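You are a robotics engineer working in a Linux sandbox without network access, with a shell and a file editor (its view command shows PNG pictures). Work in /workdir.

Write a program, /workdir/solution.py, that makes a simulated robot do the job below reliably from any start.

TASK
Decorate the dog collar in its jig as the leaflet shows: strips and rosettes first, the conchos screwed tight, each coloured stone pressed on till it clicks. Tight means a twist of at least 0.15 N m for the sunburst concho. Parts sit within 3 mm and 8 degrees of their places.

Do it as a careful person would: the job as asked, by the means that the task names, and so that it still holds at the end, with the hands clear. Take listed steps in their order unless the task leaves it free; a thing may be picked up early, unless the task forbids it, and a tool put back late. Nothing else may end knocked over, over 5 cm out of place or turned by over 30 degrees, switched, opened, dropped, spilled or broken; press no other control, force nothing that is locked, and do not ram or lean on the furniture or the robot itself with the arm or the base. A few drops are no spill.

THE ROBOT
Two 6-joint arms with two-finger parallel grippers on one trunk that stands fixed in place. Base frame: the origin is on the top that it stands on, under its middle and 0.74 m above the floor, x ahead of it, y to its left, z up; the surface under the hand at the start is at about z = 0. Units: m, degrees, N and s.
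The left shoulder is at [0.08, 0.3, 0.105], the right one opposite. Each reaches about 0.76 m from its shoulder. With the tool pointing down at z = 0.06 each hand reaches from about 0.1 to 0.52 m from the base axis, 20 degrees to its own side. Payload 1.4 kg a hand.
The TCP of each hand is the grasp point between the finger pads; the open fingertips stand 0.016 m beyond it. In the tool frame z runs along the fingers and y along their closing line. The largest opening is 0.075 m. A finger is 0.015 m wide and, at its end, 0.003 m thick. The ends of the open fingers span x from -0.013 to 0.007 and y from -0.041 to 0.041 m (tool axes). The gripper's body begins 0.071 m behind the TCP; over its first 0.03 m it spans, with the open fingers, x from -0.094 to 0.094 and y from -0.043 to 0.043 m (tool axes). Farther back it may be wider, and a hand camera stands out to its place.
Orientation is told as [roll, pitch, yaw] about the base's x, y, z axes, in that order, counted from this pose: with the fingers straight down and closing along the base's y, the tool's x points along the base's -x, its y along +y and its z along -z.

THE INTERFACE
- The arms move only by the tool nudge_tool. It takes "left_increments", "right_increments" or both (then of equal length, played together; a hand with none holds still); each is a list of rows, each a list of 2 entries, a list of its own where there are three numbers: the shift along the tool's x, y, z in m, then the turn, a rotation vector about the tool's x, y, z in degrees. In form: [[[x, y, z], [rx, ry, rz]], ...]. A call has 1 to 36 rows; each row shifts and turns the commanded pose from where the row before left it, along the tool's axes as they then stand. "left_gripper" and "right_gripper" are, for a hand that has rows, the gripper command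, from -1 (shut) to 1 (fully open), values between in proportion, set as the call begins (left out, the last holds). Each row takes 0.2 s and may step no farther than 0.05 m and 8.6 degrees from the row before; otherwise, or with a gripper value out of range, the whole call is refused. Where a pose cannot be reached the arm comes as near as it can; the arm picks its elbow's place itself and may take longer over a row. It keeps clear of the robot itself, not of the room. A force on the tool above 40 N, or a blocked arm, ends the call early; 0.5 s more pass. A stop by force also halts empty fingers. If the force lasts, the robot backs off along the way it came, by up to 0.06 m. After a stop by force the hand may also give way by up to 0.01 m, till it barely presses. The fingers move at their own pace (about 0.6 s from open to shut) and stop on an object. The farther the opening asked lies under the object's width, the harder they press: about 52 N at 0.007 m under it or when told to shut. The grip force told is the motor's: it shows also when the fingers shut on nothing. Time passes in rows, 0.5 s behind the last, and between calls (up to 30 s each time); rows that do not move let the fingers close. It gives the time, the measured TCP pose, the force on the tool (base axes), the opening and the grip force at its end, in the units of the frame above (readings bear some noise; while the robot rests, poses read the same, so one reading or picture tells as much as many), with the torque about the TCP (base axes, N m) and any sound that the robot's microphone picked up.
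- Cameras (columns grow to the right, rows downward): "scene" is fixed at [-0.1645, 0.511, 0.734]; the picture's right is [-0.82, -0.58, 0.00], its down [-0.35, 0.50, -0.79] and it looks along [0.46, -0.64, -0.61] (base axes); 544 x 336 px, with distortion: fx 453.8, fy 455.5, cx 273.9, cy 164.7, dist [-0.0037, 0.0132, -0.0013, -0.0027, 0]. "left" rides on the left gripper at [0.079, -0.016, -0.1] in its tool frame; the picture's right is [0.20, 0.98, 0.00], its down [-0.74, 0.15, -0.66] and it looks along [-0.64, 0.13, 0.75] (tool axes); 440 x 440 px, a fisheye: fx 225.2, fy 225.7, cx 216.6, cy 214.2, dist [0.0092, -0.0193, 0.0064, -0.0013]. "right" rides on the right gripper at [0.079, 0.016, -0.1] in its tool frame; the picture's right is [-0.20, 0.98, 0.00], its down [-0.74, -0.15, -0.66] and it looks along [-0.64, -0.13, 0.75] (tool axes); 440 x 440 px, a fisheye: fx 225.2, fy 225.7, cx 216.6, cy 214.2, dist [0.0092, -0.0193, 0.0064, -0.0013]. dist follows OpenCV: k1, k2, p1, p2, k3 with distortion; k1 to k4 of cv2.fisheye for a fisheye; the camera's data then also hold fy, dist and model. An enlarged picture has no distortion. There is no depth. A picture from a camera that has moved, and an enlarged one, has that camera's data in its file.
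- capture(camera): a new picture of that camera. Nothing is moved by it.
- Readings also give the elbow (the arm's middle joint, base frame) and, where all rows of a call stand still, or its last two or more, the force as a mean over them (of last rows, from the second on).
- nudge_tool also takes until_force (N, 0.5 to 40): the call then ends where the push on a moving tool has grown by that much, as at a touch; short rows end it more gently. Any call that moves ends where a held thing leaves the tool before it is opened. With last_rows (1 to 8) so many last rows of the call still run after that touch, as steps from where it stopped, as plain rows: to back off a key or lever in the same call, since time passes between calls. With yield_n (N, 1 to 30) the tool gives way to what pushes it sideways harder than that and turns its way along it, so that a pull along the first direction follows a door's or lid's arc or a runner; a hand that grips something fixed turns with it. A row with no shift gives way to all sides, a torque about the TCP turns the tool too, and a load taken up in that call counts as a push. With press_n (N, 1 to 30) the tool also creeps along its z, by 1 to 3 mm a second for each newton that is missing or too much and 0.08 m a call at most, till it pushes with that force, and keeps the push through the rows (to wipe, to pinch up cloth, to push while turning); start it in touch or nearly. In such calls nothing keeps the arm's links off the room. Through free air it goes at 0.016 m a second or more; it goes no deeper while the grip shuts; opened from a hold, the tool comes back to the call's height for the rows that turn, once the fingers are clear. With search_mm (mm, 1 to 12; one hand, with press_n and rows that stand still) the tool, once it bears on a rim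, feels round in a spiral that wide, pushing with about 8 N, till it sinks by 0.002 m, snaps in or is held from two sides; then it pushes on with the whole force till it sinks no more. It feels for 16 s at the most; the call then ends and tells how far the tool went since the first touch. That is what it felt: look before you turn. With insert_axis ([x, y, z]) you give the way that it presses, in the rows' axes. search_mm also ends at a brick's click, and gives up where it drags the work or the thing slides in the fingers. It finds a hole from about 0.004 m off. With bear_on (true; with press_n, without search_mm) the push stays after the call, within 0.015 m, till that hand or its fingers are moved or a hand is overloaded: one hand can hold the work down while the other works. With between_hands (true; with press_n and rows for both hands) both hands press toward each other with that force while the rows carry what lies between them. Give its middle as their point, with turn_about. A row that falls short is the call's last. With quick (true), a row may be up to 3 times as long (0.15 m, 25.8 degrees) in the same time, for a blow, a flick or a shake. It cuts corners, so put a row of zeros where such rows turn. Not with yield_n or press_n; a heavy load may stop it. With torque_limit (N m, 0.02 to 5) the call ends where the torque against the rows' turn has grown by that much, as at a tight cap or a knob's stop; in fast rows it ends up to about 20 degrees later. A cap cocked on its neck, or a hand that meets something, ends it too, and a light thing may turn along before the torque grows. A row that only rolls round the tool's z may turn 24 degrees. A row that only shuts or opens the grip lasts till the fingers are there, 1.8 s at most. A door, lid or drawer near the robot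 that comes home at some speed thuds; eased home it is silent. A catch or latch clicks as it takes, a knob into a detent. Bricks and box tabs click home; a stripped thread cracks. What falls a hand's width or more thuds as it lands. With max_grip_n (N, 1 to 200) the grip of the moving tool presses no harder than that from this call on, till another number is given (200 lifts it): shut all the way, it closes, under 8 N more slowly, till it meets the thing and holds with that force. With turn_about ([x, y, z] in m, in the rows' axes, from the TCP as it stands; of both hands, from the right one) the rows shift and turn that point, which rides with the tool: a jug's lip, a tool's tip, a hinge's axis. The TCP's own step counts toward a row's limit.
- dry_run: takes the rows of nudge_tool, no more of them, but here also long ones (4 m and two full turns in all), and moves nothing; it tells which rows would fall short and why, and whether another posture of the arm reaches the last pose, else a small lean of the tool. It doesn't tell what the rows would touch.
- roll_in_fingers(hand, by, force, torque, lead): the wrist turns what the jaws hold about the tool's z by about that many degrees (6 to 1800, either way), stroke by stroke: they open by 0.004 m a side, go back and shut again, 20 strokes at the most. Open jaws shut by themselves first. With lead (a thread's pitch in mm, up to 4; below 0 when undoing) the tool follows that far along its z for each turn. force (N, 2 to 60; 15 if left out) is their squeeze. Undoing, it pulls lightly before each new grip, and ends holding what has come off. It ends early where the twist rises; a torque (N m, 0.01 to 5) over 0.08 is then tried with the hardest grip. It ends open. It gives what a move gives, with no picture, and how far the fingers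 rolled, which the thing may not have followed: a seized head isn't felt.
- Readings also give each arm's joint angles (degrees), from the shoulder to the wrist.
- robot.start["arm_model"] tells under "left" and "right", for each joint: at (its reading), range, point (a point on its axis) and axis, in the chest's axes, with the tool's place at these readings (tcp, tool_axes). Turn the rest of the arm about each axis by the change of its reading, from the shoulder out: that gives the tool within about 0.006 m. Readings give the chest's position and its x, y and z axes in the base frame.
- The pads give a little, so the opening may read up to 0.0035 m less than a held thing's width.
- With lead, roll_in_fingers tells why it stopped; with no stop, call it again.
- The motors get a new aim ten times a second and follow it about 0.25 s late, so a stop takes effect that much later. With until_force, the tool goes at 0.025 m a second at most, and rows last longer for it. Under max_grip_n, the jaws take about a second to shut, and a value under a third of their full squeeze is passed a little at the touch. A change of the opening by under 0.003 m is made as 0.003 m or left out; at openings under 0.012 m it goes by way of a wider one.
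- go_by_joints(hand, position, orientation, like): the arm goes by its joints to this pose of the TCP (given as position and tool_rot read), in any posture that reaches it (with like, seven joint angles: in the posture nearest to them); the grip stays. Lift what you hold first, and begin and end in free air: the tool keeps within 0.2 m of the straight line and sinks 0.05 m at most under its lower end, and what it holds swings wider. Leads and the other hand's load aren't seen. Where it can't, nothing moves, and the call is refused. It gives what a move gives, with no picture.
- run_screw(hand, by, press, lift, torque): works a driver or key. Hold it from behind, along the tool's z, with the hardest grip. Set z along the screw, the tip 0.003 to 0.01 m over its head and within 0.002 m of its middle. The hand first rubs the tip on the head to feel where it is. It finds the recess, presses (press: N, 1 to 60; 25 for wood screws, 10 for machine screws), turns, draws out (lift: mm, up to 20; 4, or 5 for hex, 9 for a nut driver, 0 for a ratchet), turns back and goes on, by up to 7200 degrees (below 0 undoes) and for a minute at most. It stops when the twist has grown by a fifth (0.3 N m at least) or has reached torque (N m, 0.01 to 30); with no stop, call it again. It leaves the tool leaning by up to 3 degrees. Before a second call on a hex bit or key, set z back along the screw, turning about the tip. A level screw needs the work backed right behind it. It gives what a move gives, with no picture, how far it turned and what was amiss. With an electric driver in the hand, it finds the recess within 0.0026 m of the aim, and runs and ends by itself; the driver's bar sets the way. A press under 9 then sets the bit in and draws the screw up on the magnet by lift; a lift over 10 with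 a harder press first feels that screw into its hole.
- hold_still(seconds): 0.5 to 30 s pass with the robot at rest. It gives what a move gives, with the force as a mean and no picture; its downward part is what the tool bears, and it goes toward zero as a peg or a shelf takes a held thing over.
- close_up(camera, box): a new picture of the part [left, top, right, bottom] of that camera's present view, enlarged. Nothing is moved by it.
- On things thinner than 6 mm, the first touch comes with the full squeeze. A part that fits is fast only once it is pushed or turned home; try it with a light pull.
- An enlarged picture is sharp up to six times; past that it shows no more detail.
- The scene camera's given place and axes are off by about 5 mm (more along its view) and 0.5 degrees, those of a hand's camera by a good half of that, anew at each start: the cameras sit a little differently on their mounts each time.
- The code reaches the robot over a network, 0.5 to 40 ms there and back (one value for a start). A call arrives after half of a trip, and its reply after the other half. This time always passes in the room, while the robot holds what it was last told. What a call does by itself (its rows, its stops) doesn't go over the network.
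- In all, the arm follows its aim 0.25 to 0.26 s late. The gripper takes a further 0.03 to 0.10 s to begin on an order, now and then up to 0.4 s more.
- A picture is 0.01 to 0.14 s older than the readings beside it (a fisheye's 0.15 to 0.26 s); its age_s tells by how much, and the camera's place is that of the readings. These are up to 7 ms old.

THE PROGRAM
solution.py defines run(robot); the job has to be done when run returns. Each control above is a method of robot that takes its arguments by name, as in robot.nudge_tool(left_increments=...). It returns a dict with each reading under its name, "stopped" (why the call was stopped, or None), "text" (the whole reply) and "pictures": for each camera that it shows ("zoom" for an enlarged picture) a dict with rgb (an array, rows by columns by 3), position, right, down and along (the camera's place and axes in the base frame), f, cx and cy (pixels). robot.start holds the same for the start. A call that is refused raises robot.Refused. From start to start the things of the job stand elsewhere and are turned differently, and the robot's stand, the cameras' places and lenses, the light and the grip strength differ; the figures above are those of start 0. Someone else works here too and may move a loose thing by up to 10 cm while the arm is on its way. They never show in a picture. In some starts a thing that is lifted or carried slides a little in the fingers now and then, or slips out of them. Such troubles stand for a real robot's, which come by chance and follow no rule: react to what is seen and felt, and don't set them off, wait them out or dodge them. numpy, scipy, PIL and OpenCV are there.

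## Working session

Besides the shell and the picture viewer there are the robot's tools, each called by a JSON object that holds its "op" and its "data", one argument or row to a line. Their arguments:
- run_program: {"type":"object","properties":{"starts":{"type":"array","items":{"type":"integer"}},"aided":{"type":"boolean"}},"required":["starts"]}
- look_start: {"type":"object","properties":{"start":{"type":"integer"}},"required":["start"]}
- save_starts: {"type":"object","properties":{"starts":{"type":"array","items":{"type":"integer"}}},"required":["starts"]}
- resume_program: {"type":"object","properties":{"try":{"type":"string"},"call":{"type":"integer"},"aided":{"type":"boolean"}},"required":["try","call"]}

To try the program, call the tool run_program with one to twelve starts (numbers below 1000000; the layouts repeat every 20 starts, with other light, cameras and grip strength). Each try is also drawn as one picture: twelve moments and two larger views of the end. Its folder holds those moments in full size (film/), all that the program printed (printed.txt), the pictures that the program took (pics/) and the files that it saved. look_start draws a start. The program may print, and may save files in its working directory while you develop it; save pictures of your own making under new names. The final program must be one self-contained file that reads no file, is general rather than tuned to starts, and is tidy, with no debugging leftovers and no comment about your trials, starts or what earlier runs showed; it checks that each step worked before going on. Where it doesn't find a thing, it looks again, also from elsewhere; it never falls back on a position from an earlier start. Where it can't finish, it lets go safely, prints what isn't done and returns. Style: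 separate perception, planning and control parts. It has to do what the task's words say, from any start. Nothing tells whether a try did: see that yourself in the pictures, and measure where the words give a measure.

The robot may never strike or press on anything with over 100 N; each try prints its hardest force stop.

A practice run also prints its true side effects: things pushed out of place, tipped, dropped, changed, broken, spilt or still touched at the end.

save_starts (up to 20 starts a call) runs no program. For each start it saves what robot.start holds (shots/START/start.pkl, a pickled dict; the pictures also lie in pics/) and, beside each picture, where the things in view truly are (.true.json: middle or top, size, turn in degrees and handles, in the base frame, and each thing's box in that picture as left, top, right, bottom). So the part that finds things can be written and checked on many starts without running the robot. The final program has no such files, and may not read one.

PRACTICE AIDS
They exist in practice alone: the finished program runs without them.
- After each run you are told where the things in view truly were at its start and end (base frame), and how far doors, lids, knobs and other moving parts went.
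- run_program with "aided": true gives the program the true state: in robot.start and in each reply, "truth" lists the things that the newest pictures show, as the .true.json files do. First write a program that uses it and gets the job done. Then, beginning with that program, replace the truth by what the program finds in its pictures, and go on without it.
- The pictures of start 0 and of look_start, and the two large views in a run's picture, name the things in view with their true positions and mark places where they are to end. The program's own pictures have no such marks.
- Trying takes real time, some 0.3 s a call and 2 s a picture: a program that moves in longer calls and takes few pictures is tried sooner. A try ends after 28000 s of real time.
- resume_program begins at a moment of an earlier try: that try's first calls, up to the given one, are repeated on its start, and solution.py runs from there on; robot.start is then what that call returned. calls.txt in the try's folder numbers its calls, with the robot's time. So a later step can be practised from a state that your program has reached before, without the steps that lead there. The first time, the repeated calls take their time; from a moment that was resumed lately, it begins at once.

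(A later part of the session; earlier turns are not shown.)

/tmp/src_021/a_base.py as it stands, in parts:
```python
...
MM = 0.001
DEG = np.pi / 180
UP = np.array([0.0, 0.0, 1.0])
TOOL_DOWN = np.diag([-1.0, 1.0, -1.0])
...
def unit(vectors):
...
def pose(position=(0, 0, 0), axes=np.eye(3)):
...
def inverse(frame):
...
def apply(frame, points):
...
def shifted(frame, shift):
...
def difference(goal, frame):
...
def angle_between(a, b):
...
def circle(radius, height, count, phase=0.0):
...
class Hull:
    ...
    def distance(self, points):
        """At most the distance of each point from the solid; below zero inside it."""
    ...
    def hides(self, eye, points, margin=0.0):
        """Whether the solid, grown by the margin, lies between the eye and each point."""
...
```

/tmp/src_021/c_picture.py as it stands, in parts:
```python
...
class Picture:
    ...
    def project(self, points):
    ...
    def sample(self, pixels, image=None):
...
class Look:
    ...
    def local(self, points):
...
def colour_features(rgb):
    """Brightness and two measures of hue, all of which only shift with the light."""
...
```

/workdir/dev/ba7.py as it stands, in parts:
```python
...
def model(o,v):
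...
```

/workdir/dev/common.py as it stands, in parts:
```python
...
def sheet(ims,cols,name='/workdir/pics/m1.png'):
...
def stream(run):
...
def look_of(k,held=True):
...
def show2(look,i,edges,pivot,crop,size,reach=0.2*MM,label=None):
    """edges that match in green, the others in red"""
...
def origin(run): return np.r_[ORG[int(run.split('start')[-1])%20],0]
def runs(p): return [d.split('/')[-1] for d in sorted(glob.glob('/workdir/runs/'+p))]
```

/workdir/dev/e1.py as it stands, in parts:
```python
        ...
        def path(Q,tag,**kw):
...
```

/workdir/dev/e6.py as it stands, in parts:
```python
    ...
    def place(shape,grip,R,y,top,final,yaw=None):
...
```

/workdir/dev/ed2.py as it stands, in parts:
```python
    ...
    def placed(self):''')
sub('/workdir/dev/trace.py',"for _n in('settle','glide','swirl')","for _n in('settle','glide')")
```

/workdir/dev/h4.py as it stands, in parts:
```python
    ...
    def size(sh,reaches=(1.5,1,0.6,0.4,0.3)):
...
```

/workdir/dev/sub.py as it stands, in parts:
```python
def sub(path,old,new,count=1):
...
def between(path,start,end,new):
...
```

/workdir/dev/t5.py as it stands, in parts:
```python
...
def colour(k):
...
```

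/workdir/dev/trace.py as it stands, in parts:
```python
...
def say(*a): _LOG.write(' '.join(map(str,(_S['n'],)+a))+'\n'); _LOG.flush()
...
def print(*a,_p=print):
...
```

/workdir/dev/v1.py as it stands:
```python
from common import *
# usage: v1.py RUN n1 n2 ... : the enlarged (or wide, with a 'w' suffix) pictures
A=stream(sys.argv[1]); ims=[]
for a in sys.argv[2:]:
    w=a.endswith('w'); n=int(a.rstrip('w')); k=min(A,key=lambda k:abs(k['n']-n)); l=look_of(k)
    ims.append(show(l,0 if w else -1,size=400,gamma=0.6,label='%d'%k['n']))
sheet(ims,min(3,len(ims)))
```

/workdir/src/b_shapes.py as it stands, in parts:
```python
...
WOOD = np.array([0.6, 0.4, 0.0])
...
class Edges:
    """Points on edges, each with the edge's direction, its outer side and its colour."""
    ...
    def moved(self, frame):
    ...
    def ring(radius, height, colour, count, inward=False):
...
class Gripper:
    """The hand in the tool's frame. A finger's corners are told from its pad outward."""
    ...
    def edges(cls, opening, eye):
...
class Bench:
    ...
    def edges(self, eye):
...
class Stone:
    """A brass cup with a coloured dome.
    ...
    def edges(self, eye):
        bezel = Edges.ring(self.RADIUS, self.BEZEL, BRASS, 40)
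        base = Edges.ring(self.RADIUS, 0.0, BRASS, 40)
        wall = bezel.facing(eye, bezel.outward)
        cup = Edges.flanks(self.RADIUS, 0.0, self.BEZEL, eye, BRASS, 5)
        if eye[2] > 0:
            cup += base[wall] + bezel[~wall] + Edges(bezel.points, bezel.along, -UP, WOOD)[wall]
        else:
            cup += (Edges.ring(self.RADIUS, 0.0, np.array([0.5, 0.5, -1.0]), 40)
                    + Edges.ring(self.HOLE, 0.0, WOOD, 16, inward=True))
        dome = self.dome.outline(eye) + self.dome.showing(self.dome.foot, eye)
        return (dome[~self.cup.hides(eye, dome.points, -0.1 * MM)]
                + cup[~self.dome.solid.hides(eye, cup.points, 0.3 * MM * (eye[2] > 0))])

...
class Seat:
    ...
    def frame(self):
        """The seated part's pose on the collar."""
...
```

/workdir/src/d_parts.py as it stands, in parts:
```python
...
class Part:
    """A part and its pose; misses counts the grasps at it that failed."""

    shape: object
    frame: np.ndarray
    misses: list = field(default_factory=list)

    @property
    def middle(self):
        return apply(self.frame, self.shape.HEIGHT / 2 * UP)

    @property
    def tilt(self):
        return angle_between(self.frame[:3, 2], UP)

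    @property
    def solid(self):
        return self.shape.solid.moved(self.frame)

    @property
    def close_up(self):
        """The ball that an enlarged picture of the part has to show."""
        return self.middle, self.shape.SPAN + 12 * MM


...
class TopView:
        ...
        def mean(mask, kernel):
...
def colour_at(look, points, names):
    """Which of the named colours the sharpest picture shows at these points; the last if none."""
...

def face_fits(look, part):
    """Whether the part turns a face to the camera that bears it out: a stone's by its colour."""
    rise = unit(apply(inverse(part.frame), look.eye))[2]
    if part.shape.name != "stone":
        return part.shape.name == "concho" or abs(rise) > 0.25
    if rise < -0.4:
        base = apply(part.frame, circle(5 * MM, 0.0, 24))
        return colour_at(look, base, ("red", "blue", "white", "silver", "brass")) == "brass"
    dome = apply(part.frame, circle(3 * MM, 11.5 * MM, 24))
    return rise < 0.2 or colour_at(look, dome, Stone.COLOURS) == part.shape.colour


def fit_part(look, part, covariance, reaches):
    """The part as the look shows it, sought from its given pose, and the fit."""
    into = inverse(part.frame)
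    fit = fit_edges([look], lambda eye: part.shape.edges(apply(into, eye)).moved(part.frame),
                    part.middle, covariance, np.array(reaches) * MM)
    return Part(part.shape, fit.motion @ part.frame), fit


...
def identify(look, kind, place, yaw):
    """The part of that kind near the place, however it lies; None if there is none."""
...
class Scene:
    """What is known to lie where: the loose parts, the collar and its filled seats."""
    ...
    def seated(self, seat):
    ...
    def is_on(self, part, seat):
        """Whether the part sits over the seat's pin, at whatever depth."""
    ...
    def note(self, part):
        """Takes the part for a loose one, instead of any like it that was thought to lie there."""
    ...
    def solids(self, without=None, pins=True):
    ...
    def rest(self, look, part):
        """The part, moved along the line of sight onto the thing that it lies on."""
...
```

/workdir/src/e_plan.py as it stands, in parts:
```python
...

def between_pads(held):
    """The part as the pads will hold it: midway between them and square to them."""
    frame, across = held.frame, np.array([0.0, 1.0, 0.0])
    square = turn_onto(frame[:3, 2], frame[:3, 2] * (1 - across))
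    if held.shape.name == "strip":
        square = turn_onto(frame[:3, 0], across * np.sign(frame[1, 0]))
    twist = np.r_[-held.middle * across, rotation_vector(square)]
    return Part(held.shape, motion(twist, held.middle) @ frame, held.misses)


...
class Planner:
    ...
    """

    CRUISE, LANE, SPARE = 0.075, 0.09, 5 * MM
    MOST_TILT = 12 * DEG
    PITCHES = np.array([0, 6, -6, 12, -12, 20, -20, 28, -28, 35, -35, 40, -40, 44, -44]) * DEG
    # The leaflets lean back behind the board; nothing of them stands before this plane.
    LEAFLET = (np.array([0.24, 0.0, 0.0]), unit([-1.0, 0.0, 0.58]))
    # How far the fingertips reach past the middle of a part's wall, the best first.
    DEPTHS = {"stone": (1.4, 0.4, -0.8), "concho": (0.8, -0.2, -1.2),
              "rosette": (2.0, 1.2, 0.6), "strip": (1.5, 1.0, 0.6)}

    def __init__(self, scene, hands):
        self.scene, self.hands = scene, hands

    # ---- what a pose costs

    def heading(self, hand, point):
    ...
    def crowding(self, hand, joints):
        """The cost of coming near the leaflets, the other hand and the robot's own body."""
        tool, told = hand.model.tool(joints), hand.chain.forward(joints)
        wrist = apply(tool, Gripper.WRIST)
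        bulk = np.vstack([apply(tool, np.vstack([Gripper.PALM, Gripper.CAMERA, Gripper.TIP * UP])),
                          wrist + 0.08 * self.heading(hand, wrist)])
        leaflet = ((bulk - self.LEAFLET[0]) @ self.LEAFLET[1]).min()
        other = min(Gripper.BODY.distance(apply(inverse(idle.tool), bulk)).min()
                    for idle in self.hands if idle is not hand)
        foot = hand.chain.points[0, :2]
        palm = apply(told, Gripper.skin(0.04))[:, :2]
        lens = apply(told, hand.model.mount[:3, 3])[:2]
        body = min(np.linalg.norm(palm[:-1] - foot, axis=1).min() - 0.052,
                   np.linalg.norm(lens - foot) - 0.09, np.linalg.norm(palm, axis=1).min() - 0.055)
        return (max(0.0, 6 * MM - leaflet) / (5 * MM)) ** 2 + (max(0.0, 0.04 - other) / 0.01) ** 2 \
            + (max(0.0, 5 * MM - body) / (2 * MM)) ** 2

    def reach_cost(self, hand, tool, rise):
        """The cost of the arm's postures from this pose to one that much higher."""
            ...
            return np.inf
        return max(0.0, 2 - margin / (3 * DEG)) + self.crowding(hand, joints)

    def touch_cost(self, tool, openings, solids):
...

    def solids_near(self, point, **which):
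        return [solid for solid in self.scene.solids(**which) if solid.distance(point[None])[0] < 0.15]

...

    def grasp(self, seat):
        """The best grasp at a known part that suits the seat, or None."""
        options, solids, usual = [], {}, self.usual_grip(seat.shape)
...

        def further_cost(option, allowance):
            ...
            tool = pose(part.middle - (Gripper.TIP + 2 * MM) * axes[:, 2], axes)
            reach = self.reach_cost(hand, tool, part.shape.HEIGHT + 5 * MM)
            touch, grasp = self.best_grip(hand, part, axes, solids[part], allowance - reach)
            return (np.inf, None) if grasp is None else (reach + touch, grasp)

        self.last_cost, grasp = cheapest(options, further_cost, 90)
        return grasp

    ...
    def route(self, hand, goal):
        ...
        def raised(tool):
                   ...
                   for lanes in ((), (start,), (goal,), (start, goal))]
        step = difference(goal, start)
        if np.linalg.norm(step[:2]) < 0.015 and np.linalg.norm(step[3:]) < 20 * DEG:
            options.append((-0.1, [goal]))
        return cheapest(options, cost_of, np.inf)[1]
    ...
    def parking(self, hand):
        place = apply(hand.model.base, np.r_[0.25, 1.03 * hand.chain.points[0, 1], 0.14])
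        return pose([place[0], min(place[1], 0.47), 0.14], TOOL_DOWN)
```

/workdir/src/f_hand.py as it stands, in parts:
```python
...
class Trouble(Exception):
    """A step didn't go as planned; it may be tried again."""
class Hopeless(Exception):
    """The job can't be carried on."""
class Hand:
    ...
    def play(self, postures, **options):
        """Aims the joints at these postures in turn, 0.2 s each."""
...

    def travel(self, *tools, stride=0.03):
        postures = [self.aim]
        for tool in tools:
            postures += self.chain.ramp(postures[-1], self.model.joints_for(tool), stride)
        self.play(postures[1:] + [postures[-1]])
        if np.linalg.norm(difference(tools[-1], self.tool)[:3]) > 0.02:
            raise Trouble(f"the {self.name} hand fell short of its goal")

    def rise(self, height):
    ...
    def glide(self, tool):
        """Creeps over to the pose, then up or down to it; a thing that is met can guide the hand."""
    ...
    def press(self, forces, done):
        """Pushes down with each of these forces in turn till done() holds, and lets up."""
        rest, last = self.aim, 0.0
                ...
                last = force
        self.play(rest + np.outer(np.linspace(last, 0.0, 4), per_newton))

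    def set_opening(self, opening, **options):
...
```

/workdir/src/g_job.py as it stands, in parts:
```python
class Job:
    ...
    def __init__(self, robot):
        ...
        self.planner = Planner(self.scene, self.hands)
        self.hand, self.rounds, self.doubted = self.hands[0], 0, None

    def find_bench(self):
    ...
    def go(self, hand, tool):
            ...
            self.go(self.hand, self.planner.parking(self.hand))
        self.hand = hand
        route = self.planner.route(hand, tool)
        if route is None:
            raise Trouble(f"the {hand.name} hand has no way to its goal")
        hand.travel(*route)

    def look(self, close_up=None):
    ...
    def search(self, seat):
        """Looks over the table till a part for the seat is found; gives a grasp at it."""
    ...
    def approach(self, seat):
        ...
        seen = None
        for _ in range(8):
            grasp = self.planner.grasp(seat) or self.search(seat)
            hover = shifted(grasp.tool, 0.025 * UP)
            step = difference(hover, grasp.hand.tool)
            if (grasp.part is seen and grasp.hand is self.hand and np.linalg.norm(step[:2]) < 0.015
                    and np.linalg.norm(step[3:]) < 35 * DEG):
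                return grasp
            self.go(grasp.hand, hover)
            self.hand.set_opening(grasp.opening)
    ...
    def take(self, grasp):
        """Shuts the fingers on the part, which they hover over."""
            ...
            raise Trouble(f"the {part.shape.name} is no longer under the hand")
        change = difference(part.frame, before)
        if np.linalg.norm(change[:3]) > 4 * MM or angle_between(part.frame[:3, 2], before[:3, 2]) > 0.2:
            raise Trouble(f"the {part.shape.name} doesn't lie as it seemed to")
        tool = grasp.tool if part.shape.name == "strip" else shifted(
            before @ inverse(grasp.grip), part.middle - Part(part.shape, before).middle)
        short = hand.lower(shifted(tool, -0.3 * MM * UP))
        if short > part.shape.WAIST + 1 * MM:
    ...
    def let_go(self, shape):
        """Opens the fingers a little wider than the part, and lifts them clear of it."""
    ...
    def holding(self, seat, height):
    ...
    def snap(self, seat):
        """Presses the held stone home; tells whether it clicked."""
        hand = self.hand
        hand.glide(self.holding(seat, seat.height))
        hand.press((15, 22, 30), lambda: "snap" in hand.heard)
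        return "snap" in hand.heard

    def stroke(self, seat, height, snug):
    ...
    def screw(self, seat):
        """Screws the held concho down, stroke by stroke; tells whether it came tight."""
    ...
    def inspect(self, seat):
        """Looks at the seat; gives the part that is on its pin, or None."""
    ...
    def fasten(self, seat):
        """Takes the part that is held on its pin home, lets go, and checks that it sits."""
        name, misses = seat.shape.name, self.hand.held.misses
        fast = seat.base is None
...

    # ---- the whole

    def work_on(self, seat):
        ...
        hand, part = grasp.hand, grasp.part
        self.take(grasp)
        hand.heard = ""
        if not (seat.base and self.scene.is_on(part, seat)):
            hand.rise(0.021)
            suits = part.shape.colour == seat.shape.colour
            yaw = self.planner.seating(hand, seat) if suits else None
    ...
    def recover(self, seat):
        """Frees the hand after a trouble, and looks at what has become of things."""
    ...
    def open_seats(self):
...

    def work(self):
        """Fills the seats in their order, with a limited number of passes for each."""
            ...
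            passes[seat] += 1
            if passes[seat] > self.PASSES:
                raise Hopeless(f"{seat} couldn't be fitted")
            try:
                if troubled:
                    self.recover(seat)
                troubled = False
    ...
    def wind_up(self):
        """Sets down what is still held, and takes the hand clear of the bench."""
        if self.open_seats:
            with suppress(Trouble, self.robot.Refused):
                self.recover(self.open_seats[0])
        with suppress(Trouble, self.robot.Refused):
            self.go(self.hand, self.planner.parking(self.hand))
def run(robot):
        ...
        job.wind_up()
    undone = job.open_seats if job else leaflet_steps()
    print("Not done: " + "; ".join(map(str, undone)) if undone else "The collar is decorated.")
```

```bash
cd /workdir/runs; awk '$1>=719 && $1<=738' 023_start74/verbose.txt | cut -c1-175 | grep -E "travel|TROU|JUMP"; sed -n 733,737p 023_start74/calls.txt;  awk '$1>=755' 023_start66/verbose.txt | grep -v -E "look|collar|PRINT|travel|discover.*None" | cut -c1-175 | head -70
```

```text
720   travel r 3 [   4.0 -249.0  140.0] [0 0 0] err [-0.3 -0.4 -4.4]
721   travel l 3 [165.5 247.4  46.5] [-87 -20   0] err [2.0 2.9 6.0]
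735 TROUBLE the left hand fell short of its goal
737   JUMP l [ 0.8  0.7 -2.6]
738   travel l 3 [78.1 19.3 42.0] [-159   12    0] err [-3.8 -2.5 -0.1]
733 1756.7 s nudge_tool
734 1759.1 s nudge_tool
735 1764.0 s nudge_tool
736 1765.5 s nudge_tool
737 1766.3 s go_by_joints
755   held firm 0.78 [-0.0  0.0 -0.0 -0.0 -0.0 -0.0] [-0.1  0.2 16.3]
755   PART at [ 0.1  0.8 19.6] tilt 0.4
756   glide [-0.0  0.4  2.5  0.2 -0.1 -0.1] F [1.4 2.2 2.1] q [8, -4, -36, 22, 2, 10] [-6, -16, 15, -2, -3, 1]
757 HEARD snap
762   on stone [ 0.0 -0.0  0.8 -1.2 -0.1 -0.0] 0.70
762 DONE the white stone +96 mm from the middle t=1835 real=2437
762 GRASP stone -0.096 ('right', 'white stone [45.0 31.1 12.1] t165', '[40.1 31.2 22.6] [  5 -28  -6]', 0.026, 52.0) 13.3s
766   refresh False white stone [45.0 31.1 12.1] t165
774 GRASP stone -0.096 None 0.4s
777   discover stone [45.4 26.5] white stone [45.6 31.6 12.1] t162 0.49
777 GRASP stone -0.096 ('left', 'white stone [45.6 31.6 12.1] t162', '[38.8 32.5 22.0] [ -4 -35  -6]', 0.026, 48.5) 18.3s
782   refresh False white stone [45.6 31.6 12.1] t162
790 GRASP stone -0.096 None 0.1s
793   discover stone [45.5 31.2] white stone [44.6 31.9 12.0] t161 0.63
793 GRASP stone -0.096 ('left', 'white stone [44.6 31.9 12.0] t161', '[43.4 32.1 23.4] [ 11 -12  -6]', 0.026, 54.2) 22.4s
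797   refresh False white stone [44.6 31.9 12.0] t161
799 GRASP stone -0.096 None 0.3s
802   discover stone [45.8 31.4] white stone [44.7 32.2 12.0] t165 0.52
802 GRASP stone -0.096 ('left', 'white stone [44.7 32.2 12.0] t165', '[39.1 32.4 23.4] [  6 -28  -6]', 0.026, 50.3) 21.0s
806   refresh False white stone [44.7 32.2 12.0] t165
810 GRASP stone -0.096 None 0.2s
813 GRASP stone -0.096 None 0.2s
816   discover stone [45.4 29.9] white stone [44.6 32.1 12.1] t163 0.49
818 GRASP stone -0.096 ('left', 'white stone [44.6 32.1 12.1] t163', '[39.7 32.3 22.6] [  3 -28  -6]', 0.026, 50.8) 17.5s
822   refresh False white stone [44.6 32.1 12.1] t163
828 GRASP stone -0.096 None 0.1s
831   discover stone [45.7 31.2] white stone [44.8 32.3 12.0] t163 0.49
831 GRASP stone -0.096 ('left', 'white stone [44.8 32.3 12.0] t163', '[39.2 32.1 23.4] [  9 -28  -6]', 0.022, 51.4) 19.9s
835   refresh False white stone [44.8 32.3 12.0] t163
841 GRASP stone -0.096 None 0.2s
844   discover stone [45.7 30.8] white stone [44.7 31.9 12.0] t160 0.64
844 GRASP stone -0.096 ('left', 'white stone [44.7 31.9 12.0] t160', '[45.0 32.4 23.3] [13 -6 -6]', 0.026, 56.4) 25.6s
848   refresh False white stone [44.7 31.9 12.0] t160
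850 GRASP stone -0.096 None 0.1s
853   discover stone [46.0 31.5] white stone [44.7 32.4 12.0] t164 0.50
853 GRASP stone -0.096 ('left', 'white stone [44.7 32.4 12.0] t164', '[39.1 32.4 23.4] [  7 -28  -6]', 0.026, 50.4) 18.4s
857   refresh False white stone [44.7 32.4 12.0] t164
860 TROUBLE no stone stayed in sight
864   JUMP l [-1.2  1.8 -4.8]
867 GRASP stone -0.096 None 0.1s
870 GRASP stone -0.096 None 0.1s
873   discover stone [45.0 30.0] white stone [45.6 32.9 12.1] t163 0.51
874 GRASP stone -0.096 ('left', 'white stone [45.6 32.9 12.1] t163', '[42.6 32.9 23.1] [  8 -20  -6]', 0.026, 53.0) 17.9s
878   refresh False white stone [45.6 32.9 12.1] t163
884 GRASP stone -0.096 None 0.1s
887   discover stone [46.0 31.1] white stone [44.4 32.1 12.0] t162 0.53
888 GRASP stone -0.096 ('left', 'white stone [44.4 32.1 12.0] t162', '[41.2 32.0 23.1] [ 11 -20  -6]', 0.026, 52.5) 24.9s
892   refresh False white stone [44.4 32.1 12.0] t162
893 GRASP stone -0.096 None 0.1s
896   discover stone [45.2 31.7] white stone [44.7 32.0 12.0] t161 0.63
896 GRASP stone -0.096 ('left', 'white stone [44.7 32.0 12.0] t161', '[41.5 31.9 23.1] [ 11 -20  -6]', 0.026, 52.6) 18.1s
900   refresh False white stone [44.7 32.0 12.0] t161
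903 GRASP stone -0.096 None 0.1s
906   discover stone [46.3 31.8] white stone [45.0 32.3 10.9] t130 0.50
906 GRASP stone -0.096 ('left', 'white stone [45.0 32.3 10.9] t130', '[52.3 33.9 22.5] [ 1 28 -6]', 0.026, 29.0) 0.4s
910   discover stone [49.6 32.4] white stone [44.9 32.0 12.1] t177 0.53
910   refresh True white stone [44.9 32.0 12.1] t177
912 GRASP stone -0.096 ('left', 'white stone [44.9 32.0 12.1] t177', '[51.9 31.9 21.4] [ 0 28  0]', 0.026, 46.4) 9.6s
914   settle [-1.1 -0.5 -0.4 -0.1  0.0 -0.2] F [ 1.1 -1.0  0.1] q [7, 6, 26, -15, -13, -5] [2, -11, -11, 4, 7, 1]
916   discover stone [45.1 31.8] white stone [44.8 31.7 12.0] t165 0.56
916   refresh True white stone [44.8 31.7 12.0] t165
916 TROUBLE the stone doesn't lie as it seemed to
920   JUMP l [-0.2  0.2 -3.1]
922 GRASP stone -0.096 ('left', 'white stone [44.8 31.7 12.0] t165', '[39.2 31.5 23.4] [  9 -28  -6]', 0.022, 52.0) 16.3s
926   refresh False white stone [44.8 31.7 12.0] t165
929 GRASP stone -0.096 None 0.2s
932 GRASP stone -0.096 None 0.1s
935   discover stone [45.5 29.4] white stone [44.6 31.9 12.0] t164 0.49
938 GRASP stone -0.096 ('left', 'white stone [44.6 31.9 12.0] t164', '[39.0 31.8 23.5] [  8 -28  -6]', 0.022, 50.9) 19.1s
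942   refresh False white stone [44.6 31.9 12.0] t164
```

```bash
cd /workdir/dev; python3 v1.py 023_start66 777w 777 782w 782 793 797 906 910 916; python3 - <<'E'
from common import *
A=stream('023_start66'); k=min(A,key=lambda k:abs(k['n']-782)); print([t for t in k['truth'] if 'stone' in t['name'] and abs(t['centre'][0]-0.285)<0.01])
E
```

```text
[{'name': 'stone stud', 'centre': [0.284, 0.079, 0.006], 'size': [0.016, 0.016, 0.012], 'yaw': -84.0, 'tilt': 165, 'foot_top_z': [-0.003, 0.015]}]
```

View /workdir/pics/m1.png

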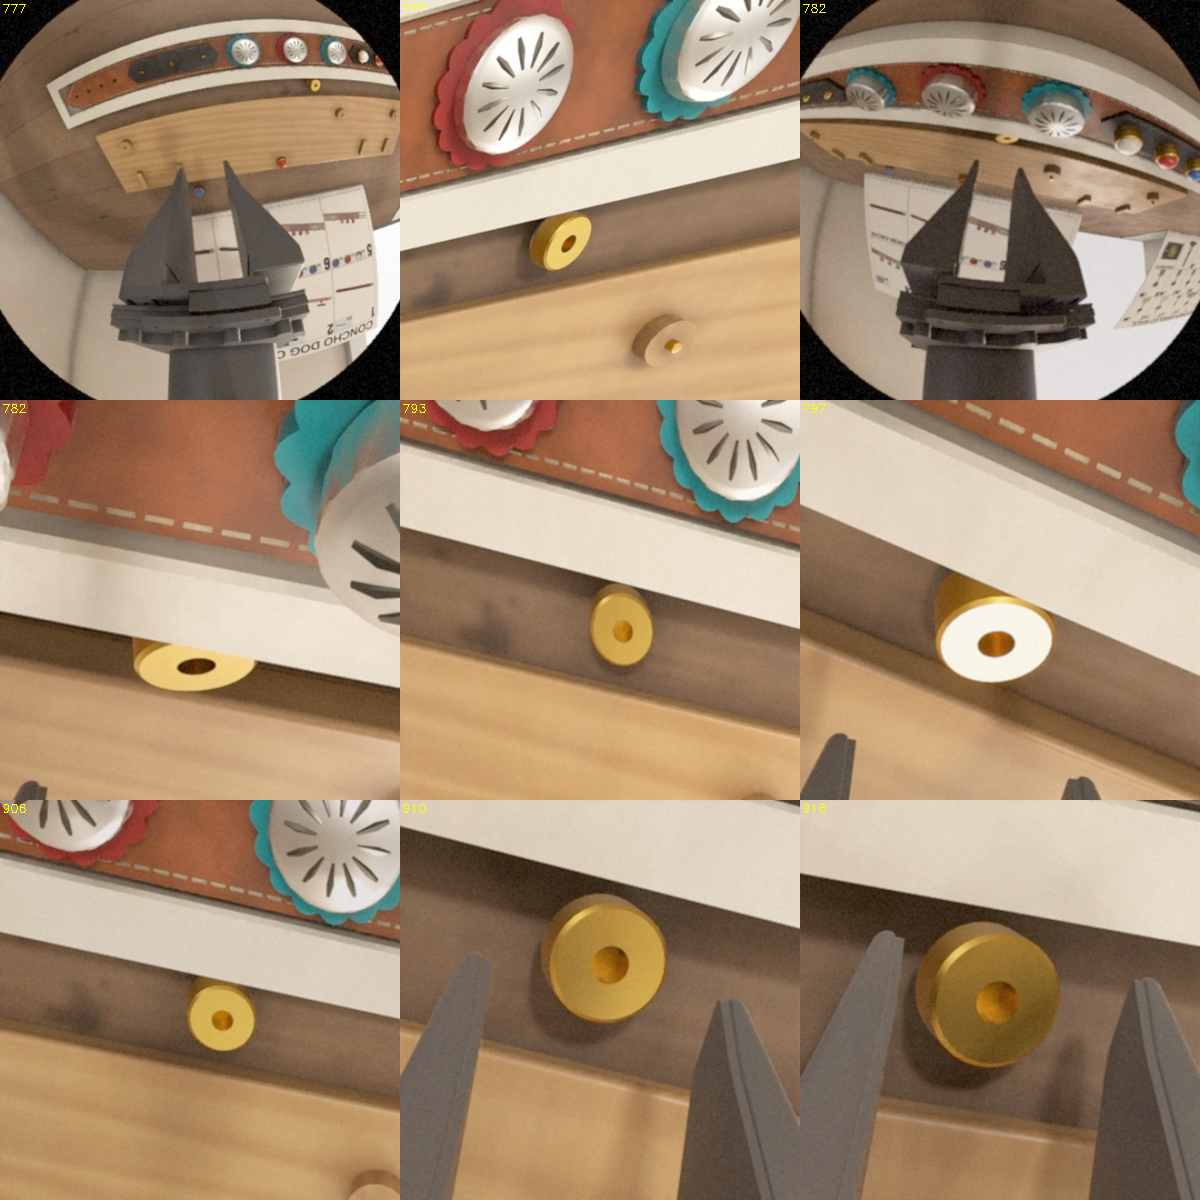

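```bash
cd /workdir/dev; cat id1.py; cat > u1.py <<'E'
from common import *
A=stream('023_start66'); ims=[]; P=np.array([0.0445,0.0315,0.006])
for a in sys.argv[1:]:
    k=min(A,key=lambda k:abs(k['n']-int(a))); l=look_of(k); ray=(P-l.eye)/(P-l.eye)[2]
    p=identify(l,'stone',P+ray*0.006,0.0); fit=identify.fit
    if p is None: print(a,'none',fit.support,fit.score); continue
    p=Scene(0).rest(l,p); e=p.shape.edges(apply(inverse(p.frame),l.eye)).moved(p.frame)
    print(k['n'],p.middle/MM,p.frame[:3,2],'%.0f'%(p.tilt/DEG),fit.support,fit.score)
    ims.append(show2(l,-1,e,p.middle,(p.middle,0.013),400,0.4*MM,'%d'%k['n']))
sheet(ims,3)
E
python3 u1.py 777 793 797 906 910 916 782
```

```text
from common import *
# identify parts near the middle of the enlarged pictures; usage: id1.py RUN kind lo hi [step]
run,kind,lo,hi=sys.argv[1],sys.argv[2],int(sys.argv[3]),int(sys.argv[4]); O=origin(run); ims=[]; rng=np.random.default_rng(0)
A=[k for k in stream(run) if lo<=k['n']<=hi and len(k['pics'])>1 and not k['held']]; cnt=0
for k in A:
    l=look_of(k); p=l.pictures[-1]
    c=[t for t in k['truth'] if kind in t['name'] and 'centre' in t and np.linalg.norm(p.project(l.local(np.array(t['centre'])-O))-p.size/2)<p.size[0]/5]
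    if not c: continue
    cnt+=1
    if len(sys.argv)>5 and cnt%int(sys.argv[5]): continue
    t=c[0]; P=np.array(t['centre'])-O; ray=P-l.eye; place=l.eye+ray*(0.012-l.eye[2])/ray[2]+np.r_[rng.normal(0,1.5*MM,2),0]
    t0=time.time(); part=identify(l,kind,place,(t['yaw']+90)*DEG if kind=='strip' else 0.0); f=identify.fit; dt=time.time()-t0
    if part:
        sc=Scene(0); rested=sc.rest(l,part); print(k['n'],'%.2f %.2f'%(f.score,f.support),((part.middle-P)/MM).round(1),((rested.middle-P)/MM).round(1),'tilt',t['tilt'],round(part.tilt/DEG),round(rested.tilt/DEG),rested.frame[:3,2].round(1),'%.1fs'%dt)
        ims.append(show2(l,-1,part.shape.edges(apply(inverse(part.frame),l.eye)).moved(part.frame),part.middle,(part.middle,part.shape.SPAN+6*MM),240,label=str(k['n'])))
    else: print(k['n'],'None %.2f'%f.score)
if ims: sheet(ims[:10],5)
777 [44.48 30.17  6.26] [-0.18 -0.24 -0.95] 163 0.6172839506172839 0.49504950495049505
793 [45.36 31.68  8.32] [-0.24  0.27  0.93] 21 0.591304347826087 0.5037037037037037
797 none 0.40384615384615385 0.3387096774193548
906 [44.06 31.42  6.12] [-0.13 -0.18 -0.97] 167 0.5909090909090909 0.45348837209302323
910 [44.31 29.7   6.26] [-0.07 -0.31 -0.95] 161 0.803030303030303 0.6162790697674418
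916 [44.49 30.09  6.16] [-0.05 -0.26 -0.96] 164 0.7121212121212122 0.5465116279069767
782 none 0.4158415841584158 0.34710743801652894
```

View /workdir/pics/m1.png

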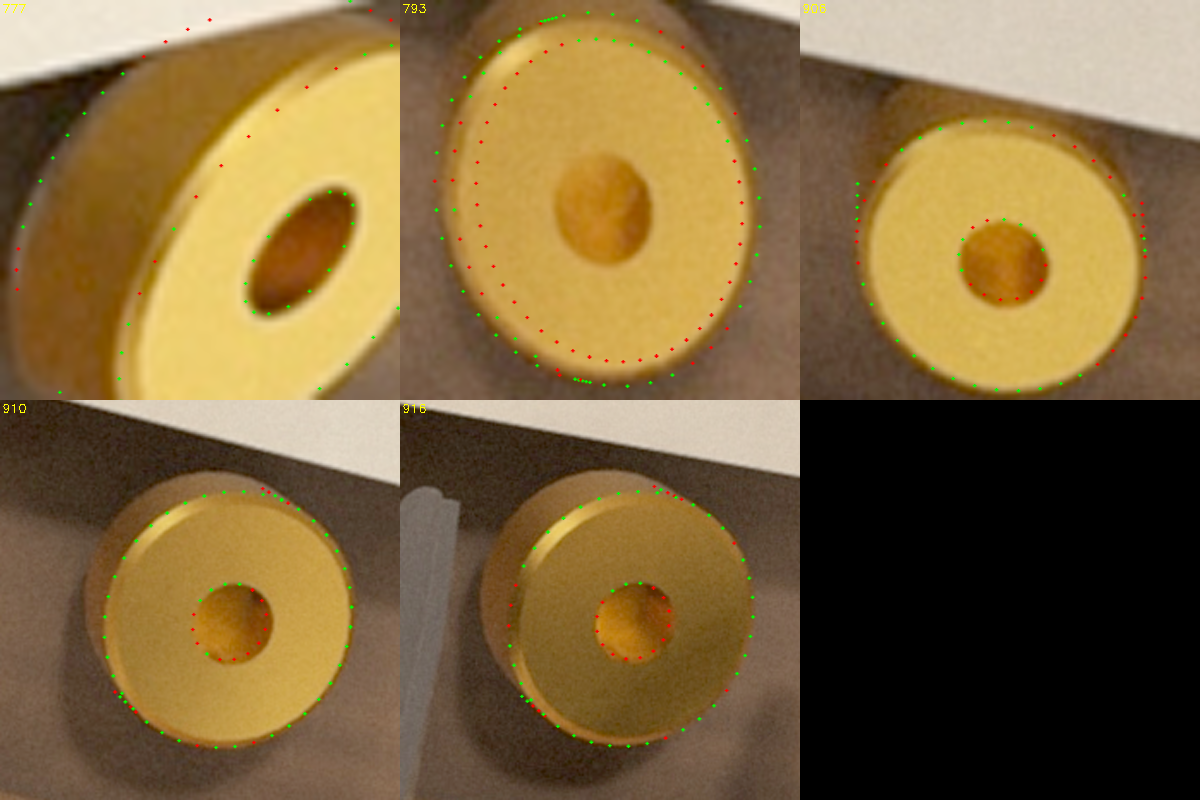

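View /workdir/runs/023_start74/film.png

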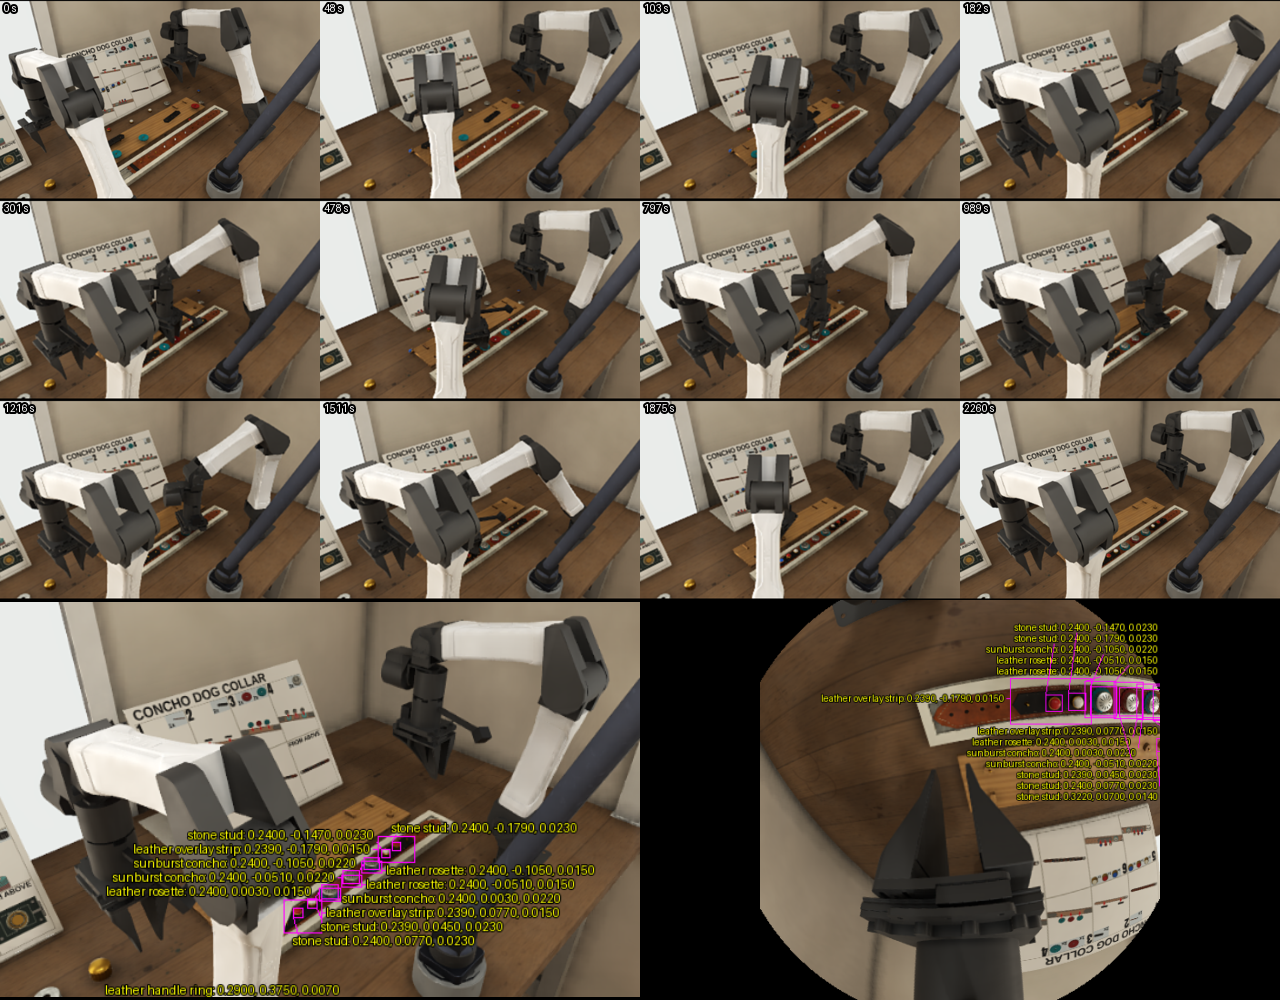

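```bash
cd /workdir/dev; python3 - <<'E'
from sub import *
# --- shapes
sub('b','''                    + Edges.ring(self.HOLE, 0.0, WOOD, 16, inward=True))
        dome''','''                    + Edges.ring(self.HOLE, 0.0, WOOD, 16, inward=True) + bezel[wall])
        dome''')
# --- faces
between('d','def face_fits(look, part):','def fit_part(','''def is_brass(look, points):
    picture = look.pictures[-1]
    features = colour_features(picture.sample(picture.project(look.local(points))))
    _, warmth, redness = np.median(features, axis=0)
    return warmth > 0.55 and redness < 0.6


def face_fits(look, part):
    """Whether the part turns a face to the camera that bears it out: a stone's by its colour."""
    rise = unit(apply(inverse(part.frame), look.eye))[2]
    if part.shape.name != "stone":
        return part.shape.name == "concho" or abs(rise) > 0.25
    if rise < -0.4:
        return is_brass(look, apply(part.frame, circle(1.2 * MM, 0.0, 12)))
    dome = apply(part.frame, circle(3 * MM, 11.5 * MM, 24))
    return rise < 0.2 or (colour_at(look, dome, Stone.COLOURS) == part.shape.colour
                          and not is_brass(look, dome))


''')
# --- planner
sub('e','''        self.scene, self.hands = scene, hands

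''','''        self.scene, self.hands = scene, hands
        self.working, self.balked = hands[0], []

''')
sub('e','''        other = min(Gripper.BODY.distance(apply(inverse(idle.tool), bulk)).min()
                    for idle in self.hands if idle is not hand)
''','''        idle = next(other for other in self.hands if other is not hand)
        aside = self.parking(idle) if idle is self.working else idle.tool
        other = Gripper.BODY.distance(apply(inverse(aside), bulk)).min()
''')
sub('e','''        return (max(0.0, 6 * MM - leaflet) / (5 * MM)) ** 2 + (max(0.0, 0.04 - other) / 0.01) ** 2 \\
            + (max(0.0, 5 * MM - body) / (2 * MM)) ** 2
''','''        lacks = [(6 * MM - leaflet) / (5 * MM), (0.05 - other) / (6 * MM), (5 * MM - body) / (2 * MM)]
        return (np.maximum(lacks, 0.0) ** 2).sum()
''')
sub('e','''        return max(0.0, 2 - margin / (3 * DEG)) + self.crowding(hand, joints)
''','''        balks = sum(owner is hand and is_near(tool, goal, 30 * DEG) for owner, goal in self.balked)
        return max(0.0, 2 - margin / (3 * DEG)) + self.crowding(hand, joints) + 6 * balks
''')
sub('e','''def between_pads(held):''','''def is_near(tool, other, angle):
    """Whether the one pose is about over the other and turned from it by less than the angle."""
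    step = difference(tool, other)
    return np.linalg.norm(step[:2]) < 0.015 and np.linalg.norm(step[3:]) < angle


def between_pads(held):''')
sub('e','''        step = difference(goal, start)
        if np.linalg.norm(step[:2]) < 0.015 and np.linalg.norm(step[3:]) < 20 * DEG:
''','''        if is_near(goal, start, 20 * DEG):
''')
sub('e','''    def solids_near(self''','''    def hiding_cost(self, hand, tool, part, solids):
        """The cost of things' standing between the hand's camera and the part."""
        eye = apply(tool, hand.model.mount[:3, 3])
        points = part.middle + circle(0.7 * part.shape.RADIUS, 2 * MM, 8)
        hidden = [solid.hides(eye, points, 0.0) for solid in solids if solid.top > points[0, 2]]
        return 25 * np.any(hidden, axis=0).mean() ** 2 if hidden else 0.0

    def solids_near(self''')
sub('e','''            reach = self.reach_cost(hand, tool, part.shape.HEIGHT + 5 * MM)
            touch''','''            reach = self.reach_cost(hand, tool, part.shape.HEIGHT + 5 * MM)
            if reach < allowance and part.shape.name in ("stone", "concho"):
                reach += self.hiding_cost(hand, tool, part, solids[part])
            if not (hand is self.working and is_near(tool, hand.tool, 30 * DEG)):
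                reach += inertia
            touch''')
sub('e','''    def grasp(self, seat):
        """The best grasp at a known part that suits the seat, or None."""''','''    def grasp(self, seat, inertia=0.0):
        """The best grasp at a known part that suits the seat, or None.

        inertia is the cost of any grasp for which the working hand has to go elsewhere.
        """''')
sub('e','''"stone": (1.4, 0.4, -0.8)''','''"stone": (0.6, -0.2, -1.0)''')
sub('e','''np.r_[0.25, 1.03 * hand.chain.points[0, 1], 0.14])
        return pose([place[0], min(place[1], 0.47), 0.14], TOOL_DOWN)''','''np.r_[0.25, 1.2 * hand.chain.points[0, 1], 0.14])
        return pose([place[0], np.clip(place[1], -0.37, 0.47), 0.14], TOOL_DOWN)''')
# --- hand
sub('f','''till done() holds, and lets up."""''','''till done() holds, and eases off."""''')
sub('f','''        self.play(rest + np.outer(np.linspace(last, 0.0, 4), per_newton))
''','''        self.play(np.linspace(self.aim, self.joints + 2 * per_newton, 5)[1:])
''')
sub('f','''    @property
    def carried(self):''','''    @property
    def clicked(self):
        """Whether a stone was heard to snap home, and not to pop off again."""
        return self.heard.rfind("snap") > self.heard.rfind("pop")

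    @property
    def carried(self):''')
# --- job
sub('g','''        self.hand, self.rounds, self.doubted = self.hands[0], 0, None
''','''        self.rounds, self.doubted, self.abandoned = 0, None, []

    @property
    def hand(self):
        return self.planner.working
''')
sub('g','''        self.hand = hand
        route = self.planner.route(hand, tool)
        if route is None:
            raise Trouble(f"the {hand.name} hand has no way to its goal")
        hand.travel(*route)
''','''        self.planner.working = hand
        route = self.planner.route(hand, tool)
        if route is None or not hand.travel(*route):
            self.planner.balked.append((hand, tool))
            raise Trouble(f"the {hand.name} hand didn't get to its goal")
''')
sub('f','''    def travel(self, *tools, stride=0.03):
''','''    def travel(self, *tools, stride=0.03):
        """Goes through these poses; tells whether it got to the last."""
''')
sub('f','''        if np.linalg.norm(difference(tools[-1], self.tool)[:3]) > 0.02:
            raise Trouble(f"the {self.name} hand fell short of its goal")
''','''        return np.linalg.norm(difference(tools[-1], self.tool)[:3]) < 0.02
''')
sub('g','''        for _ in range(8):
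            grasp = self.planner.grasp(seat) or self.search(seat)
            hover = shifted(grasp.tool, 0.025 * UP)
            step = difference(hover, grasp.hand.tool)
            if (grasp.part is seen and grasp.hand is self.hand and np.linalg.norm(step[:2]) < 0.015
                    and np.linalg.norm(step[3:]) < 35 * DEG):
                return grasp
''','''        for tries in range(8):
            inertia = 3.0 * (tries - 1) if seen else 0.0
            grasp = self.planner.grasp(seat, inertia) or self.search(seat)
            hover = shifted(grasp.tool, 0.025 * UP)
            if grasp.part is seen and grasp.hand is self.hand and is_near(hover, self.hand.tool, 35 * DEG):
                return grasp
''')
sub('g','''        change = difference(part.frame, before)
        if np.linalg.norm(change[:3]) > 4 * MM or angle_between(part.frame[:3, 2], before[:3, 2]) > 0.2:
            raise Trouble(f"the {part.shape.name} doesn't lie as it seemed to")
        tool = grasp.tool if part.shape.name == "strip" else shifted(
            before @ inverse(grasp.grip), part.middle - Part(part.shape, before).middle)
''','''        moved = part.middle - Part(part.shape, before).middle
        tipped = angle_between(part.frame[:3, 2], before[:3, 2])
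        if np.linalg.norm(moved) > 4 * MM or tipped > (12 if part.tilt < 60 * DEG else 20) * DEG:
            raise Trouble(f"the {part.shape.name} doesn't lie as it seemed to")
        tool = grasp.tool if part.shape.name == "strip" else shifted(before @ inverse(grasp.grip), moved)
''')
sub('g','''        """Presses the held stone home; tells whether it clicked."""
        hand = self.hand
        hand.glide(self.holding(seat, seat.height))
        hand.press((15, 22, 30), lambda: "snap" in hand.heard)
        return "snap" in hand.heard
''','''        """Presses the held stone home, harder and harder till it clicks."""
        hand = self.hand
        hand.glide(self.holding(seat, seat.height))
        hand.press((15, 22, 30), lambda: hand.clicked)
''')
between('g','        name, misses = seat.shape.name, self.hand.held.misses','    # ---- the whole','''        hand, name, misses = self.hand, seat.shape.name, self.hand.held.misses
        tight = name != "concho"
        with suppress(Trouble, self.robot.Refused):
            if name == "concho":
                tight = self.screw(seat)
            elif name == "stone":
                self.snap(seat)
        self.let_go(seat.shape)
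        part = self.inspect(seat)
        low = part and (inverse(self.scene.seated(seat).frame) @ part.frame)[2, 3] < 1.5 * MM
        if not (hand.clicked if name == "stone" else tight and low):
            self.scene.note(Part(seat.shape, (part or self.scene.seated(seat)).frame, misses))
            raise Trouble(f"the {name} doesn't sit yet")
        self.scene.filled.append(seat)
        hand.heard = ""

''')
sub('g','''        self.take(grasp)
        hand.heard = ""
        if not (seat.base and self.scene.is_on(part, seat)):
            hand.rise(0.021)
''','''        self.take(grasp)
        if not (seat.base and self.scene.is_on(part, seat)):
            hand.rise(0.021)
            hand.heard = ""
''')
sub('g','''            if passes[seat] > self.PASSES:
                raise Hopeless(f"{seat} couldn't be fitted")
            try:
''','''            if passes[seat] > self.PASSES:
                self.abandon(seat)
                continue
            try:
''')
sub('g','''    def work(self):''','''    def abandon(self, seat):
        """Leaves a stone's seat as it is, as no later step needs it."""
        if seat.shape.name != "stone":
            raise Hopeless(f"{seat} couldn't be fitted")
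        self.scene.loose = [part for part in self.scene.loose if not self.scene.is_on(part, seat)]
        self.scene.filled.append(seat)
        self.abandoned.append(seat)

    def work(self):''')
sub('g','''        if self.open_seats:
            with suppress(Trouble, self.robot.Refused):
                self.recover(self.open_seats[0])
''','''        for seat in (self.open_seats + self.abandoned)[:1]:
            with suppress(Trouble, self.robot.Refused):
                self.recover(seat)
''')
sub('g','''undone = job.open_seats if job''','''undone = job.abandoned + job.open_seats if job''')
sub('/workdir/dev/trace.py','''lambda g,P,seat: say('GRASP\'''','''lambda g,P,seat,*a: say('GRASP\'''')
E
grep -n "self.hand =" ../src/*.py; python3 u1.py 777 793 797 906 910 916 782; cat p1.py | head -40
```

```text
777 [44.49 30.25  6.24] [-0.18 -0.24 -0.95] 163 0.6237623762376238 0.5206611570247934
793 [46.01 30.7   6.27] [ 0.19 -0.24 -0.95] 162 0.6144578313253012 0.49514563106796117
797 none 0.49473684210526314 0.40869565217391307
906 [44.08 31.3   6.12] [-0.12 -0.2  -0.97] 167 0.5411764705882353 0.4380952380952381
910 [44.42 29.75  6.2 ] [-0.06 -0.31 -0.95] 162 0.6547619047619048 0.5288461538461539
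916 [44.57 30.12  6.2 ] [-0.04 -0.26 -0.96] 165 0.5952380952380952 0.4807692307692308
782 none 0.36363636363636365 0.3120567375886525
exec(open('/workdir/dev/common.py').read())
L=pickle.load(open('/workdir/dev/layouts.pkl','rb')); SH={'stone':Stone,'concho':Concho,'rosette':Rosette,'strip':Strip}
class R: pass
def setup(n):
    org,parts=L[n]; r=R(); r.start=pickle.load(open(f'/workdir/shots/{n}/start.pkl','rb'))
    hands=[Hand(r,h,pose(org)) for h in HANDS]; S=Scene(0); S.loose=[Part(SH[a](b),F) for a,b,F in parts]; P=Planner(S,hands)
    for h in hands: h.joints=h.model.joints_for(P.reachable(h,P.parking(h)))
    return P,S,hands
def desc(T): 
    e=Rotation.from_matrix(T[:3,:3]@TOOL_DOWN).as_euler('ZYX',degrees=True); return '%d/%d/%d'%tuple(np.round(e))
if __name__=='__main__':
  for n in map(int,sys.argv[1:]):
    P,S,hands=setup(n); line=[]; T0=time.time(); relays=0
    for seat in leaflet_steps():
        for k in range(5):
            t=time.time(); g=P.grasp(seat); t=time.time()-t
            if not g: line.append(f'NO {seat}'); break
            h=g.hand; c=P.last_cost; S.loose.remove(g.part); h.held=between_pads(Part(g.part.shape,g.grip)); park=h.joints
            rt=P.route(h,shifted(g.tool,0.025*UP)); h.joints=h.model.joints_for(shifted(g.tool,0.01*UP))
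            y=P.seating(h,seat) if g.part.shape.colour==seat.shape.colour or g.part.tilt<1.7 else None
            s=f'{seat.shape.name[:3]}{seat.y*1000:+.0f} {h.name[0]} ({g.part.middle[0]*1000:.0f},{g.part.middle[1]*1000:.0f},t{g.part.tilt/DEG:.0f}) {desc(g.tool)} c{c:.1f} t{t:.1f}'
            if y is not None:
                T=P.holding(h.held.frame,seat,y,seat.entry+0.015); r2=P.route(h,T)
                sw=P.sweep(h,P.usual_grip(seat.shape),seat) if seat.shape.name=='concho' else None
                if c>4 or not rt or not r2 or (sw and sw[0]-sw[1]<2.8) or t>3: line.append(s+f' ->{desc(T)} r{rt and len(rt)},{r2 and len(r2)}'+(f' sw{(sw[0]-sw[1])/DEG:.0f}' if sw else ''))
                S.filled.append(seat); h.held=None; h.joints=park; break
            t=time.time(); T=P.resting_place(h,seat); t=time.time()-t; relays+=1
            if T is None: line.append(s+' NOPLACE'); break
            p=Part(h.held.shape,T@h.held.frame)
            if not(c<14.5 and g.part.tilt<0.2 and P.last_cost<3 and t<3): line.append(s+f' down ({p.middle[0]*1000:.0f},{p.middle[1]*1000:.0f},t{p.tilt/DEG:.0f}) {desc(T)} c{P.last_cost:.1f} t{t:.1f}')
            low=p.solid.corners[:,2].min(); ax=p.frame[:3,2]
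            goal=UP if p.tilt<55*DEG else unit(ax*[1,1,0]) if p.tilt<103*DEG else -UP
            p=Part(p.shape,motion(np.r_[0,0,0,rotation_vector(turn_onto(ax,goal))],p.middle)@p.frame); p.frame[2,3]+=low-p.solid.corners[:,2].min()
            S.loose.append(p); h.held=None; h.joints=park
    print(n,L[n][0][:2],f'relays {relays} {time.time()-T0:.0f}s',*line,sep='\n   ' if 0 else ' | ')
```

```bash
cd /workdir/dev; cat > u2.py <<'E'
from common import *
import os
out=[]
for run in runs('0*'):
    if not os.path.exists('/workdir/runs/%s/looks.pkl'%run): continue
    O=origin(run)
    for k in stream(run):
        if len(k['pics'])<2 or k['held'] or not k.get('truth'): continue
        T=[t for t in k['truth'] if 'stone' in t['name'] and t.get('tilt',0)>50]
        if not T: continue
        l=look_of(k); p=l.pictures[-1]
        c=[t for t in T if np.linalg.norm(p.project(l.local(np.array(t['centre'])-O))-p.size/2)<p.size[0]/5]
        if c: out.append((run,k,np.array(c[0]['centre'])-O,c[0]['tilt']))
import collections; print(collections.Counter((r,t) for r,k,P,t in out)); pickle.dump(out,open('/tmp/u2.pkl','wb'))
E
time python3 u2.py
```

```text
Counter({('023_start66', 165): 150})
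real	0m2.442s
user	0m2.030s
sys	0m0.496s
```

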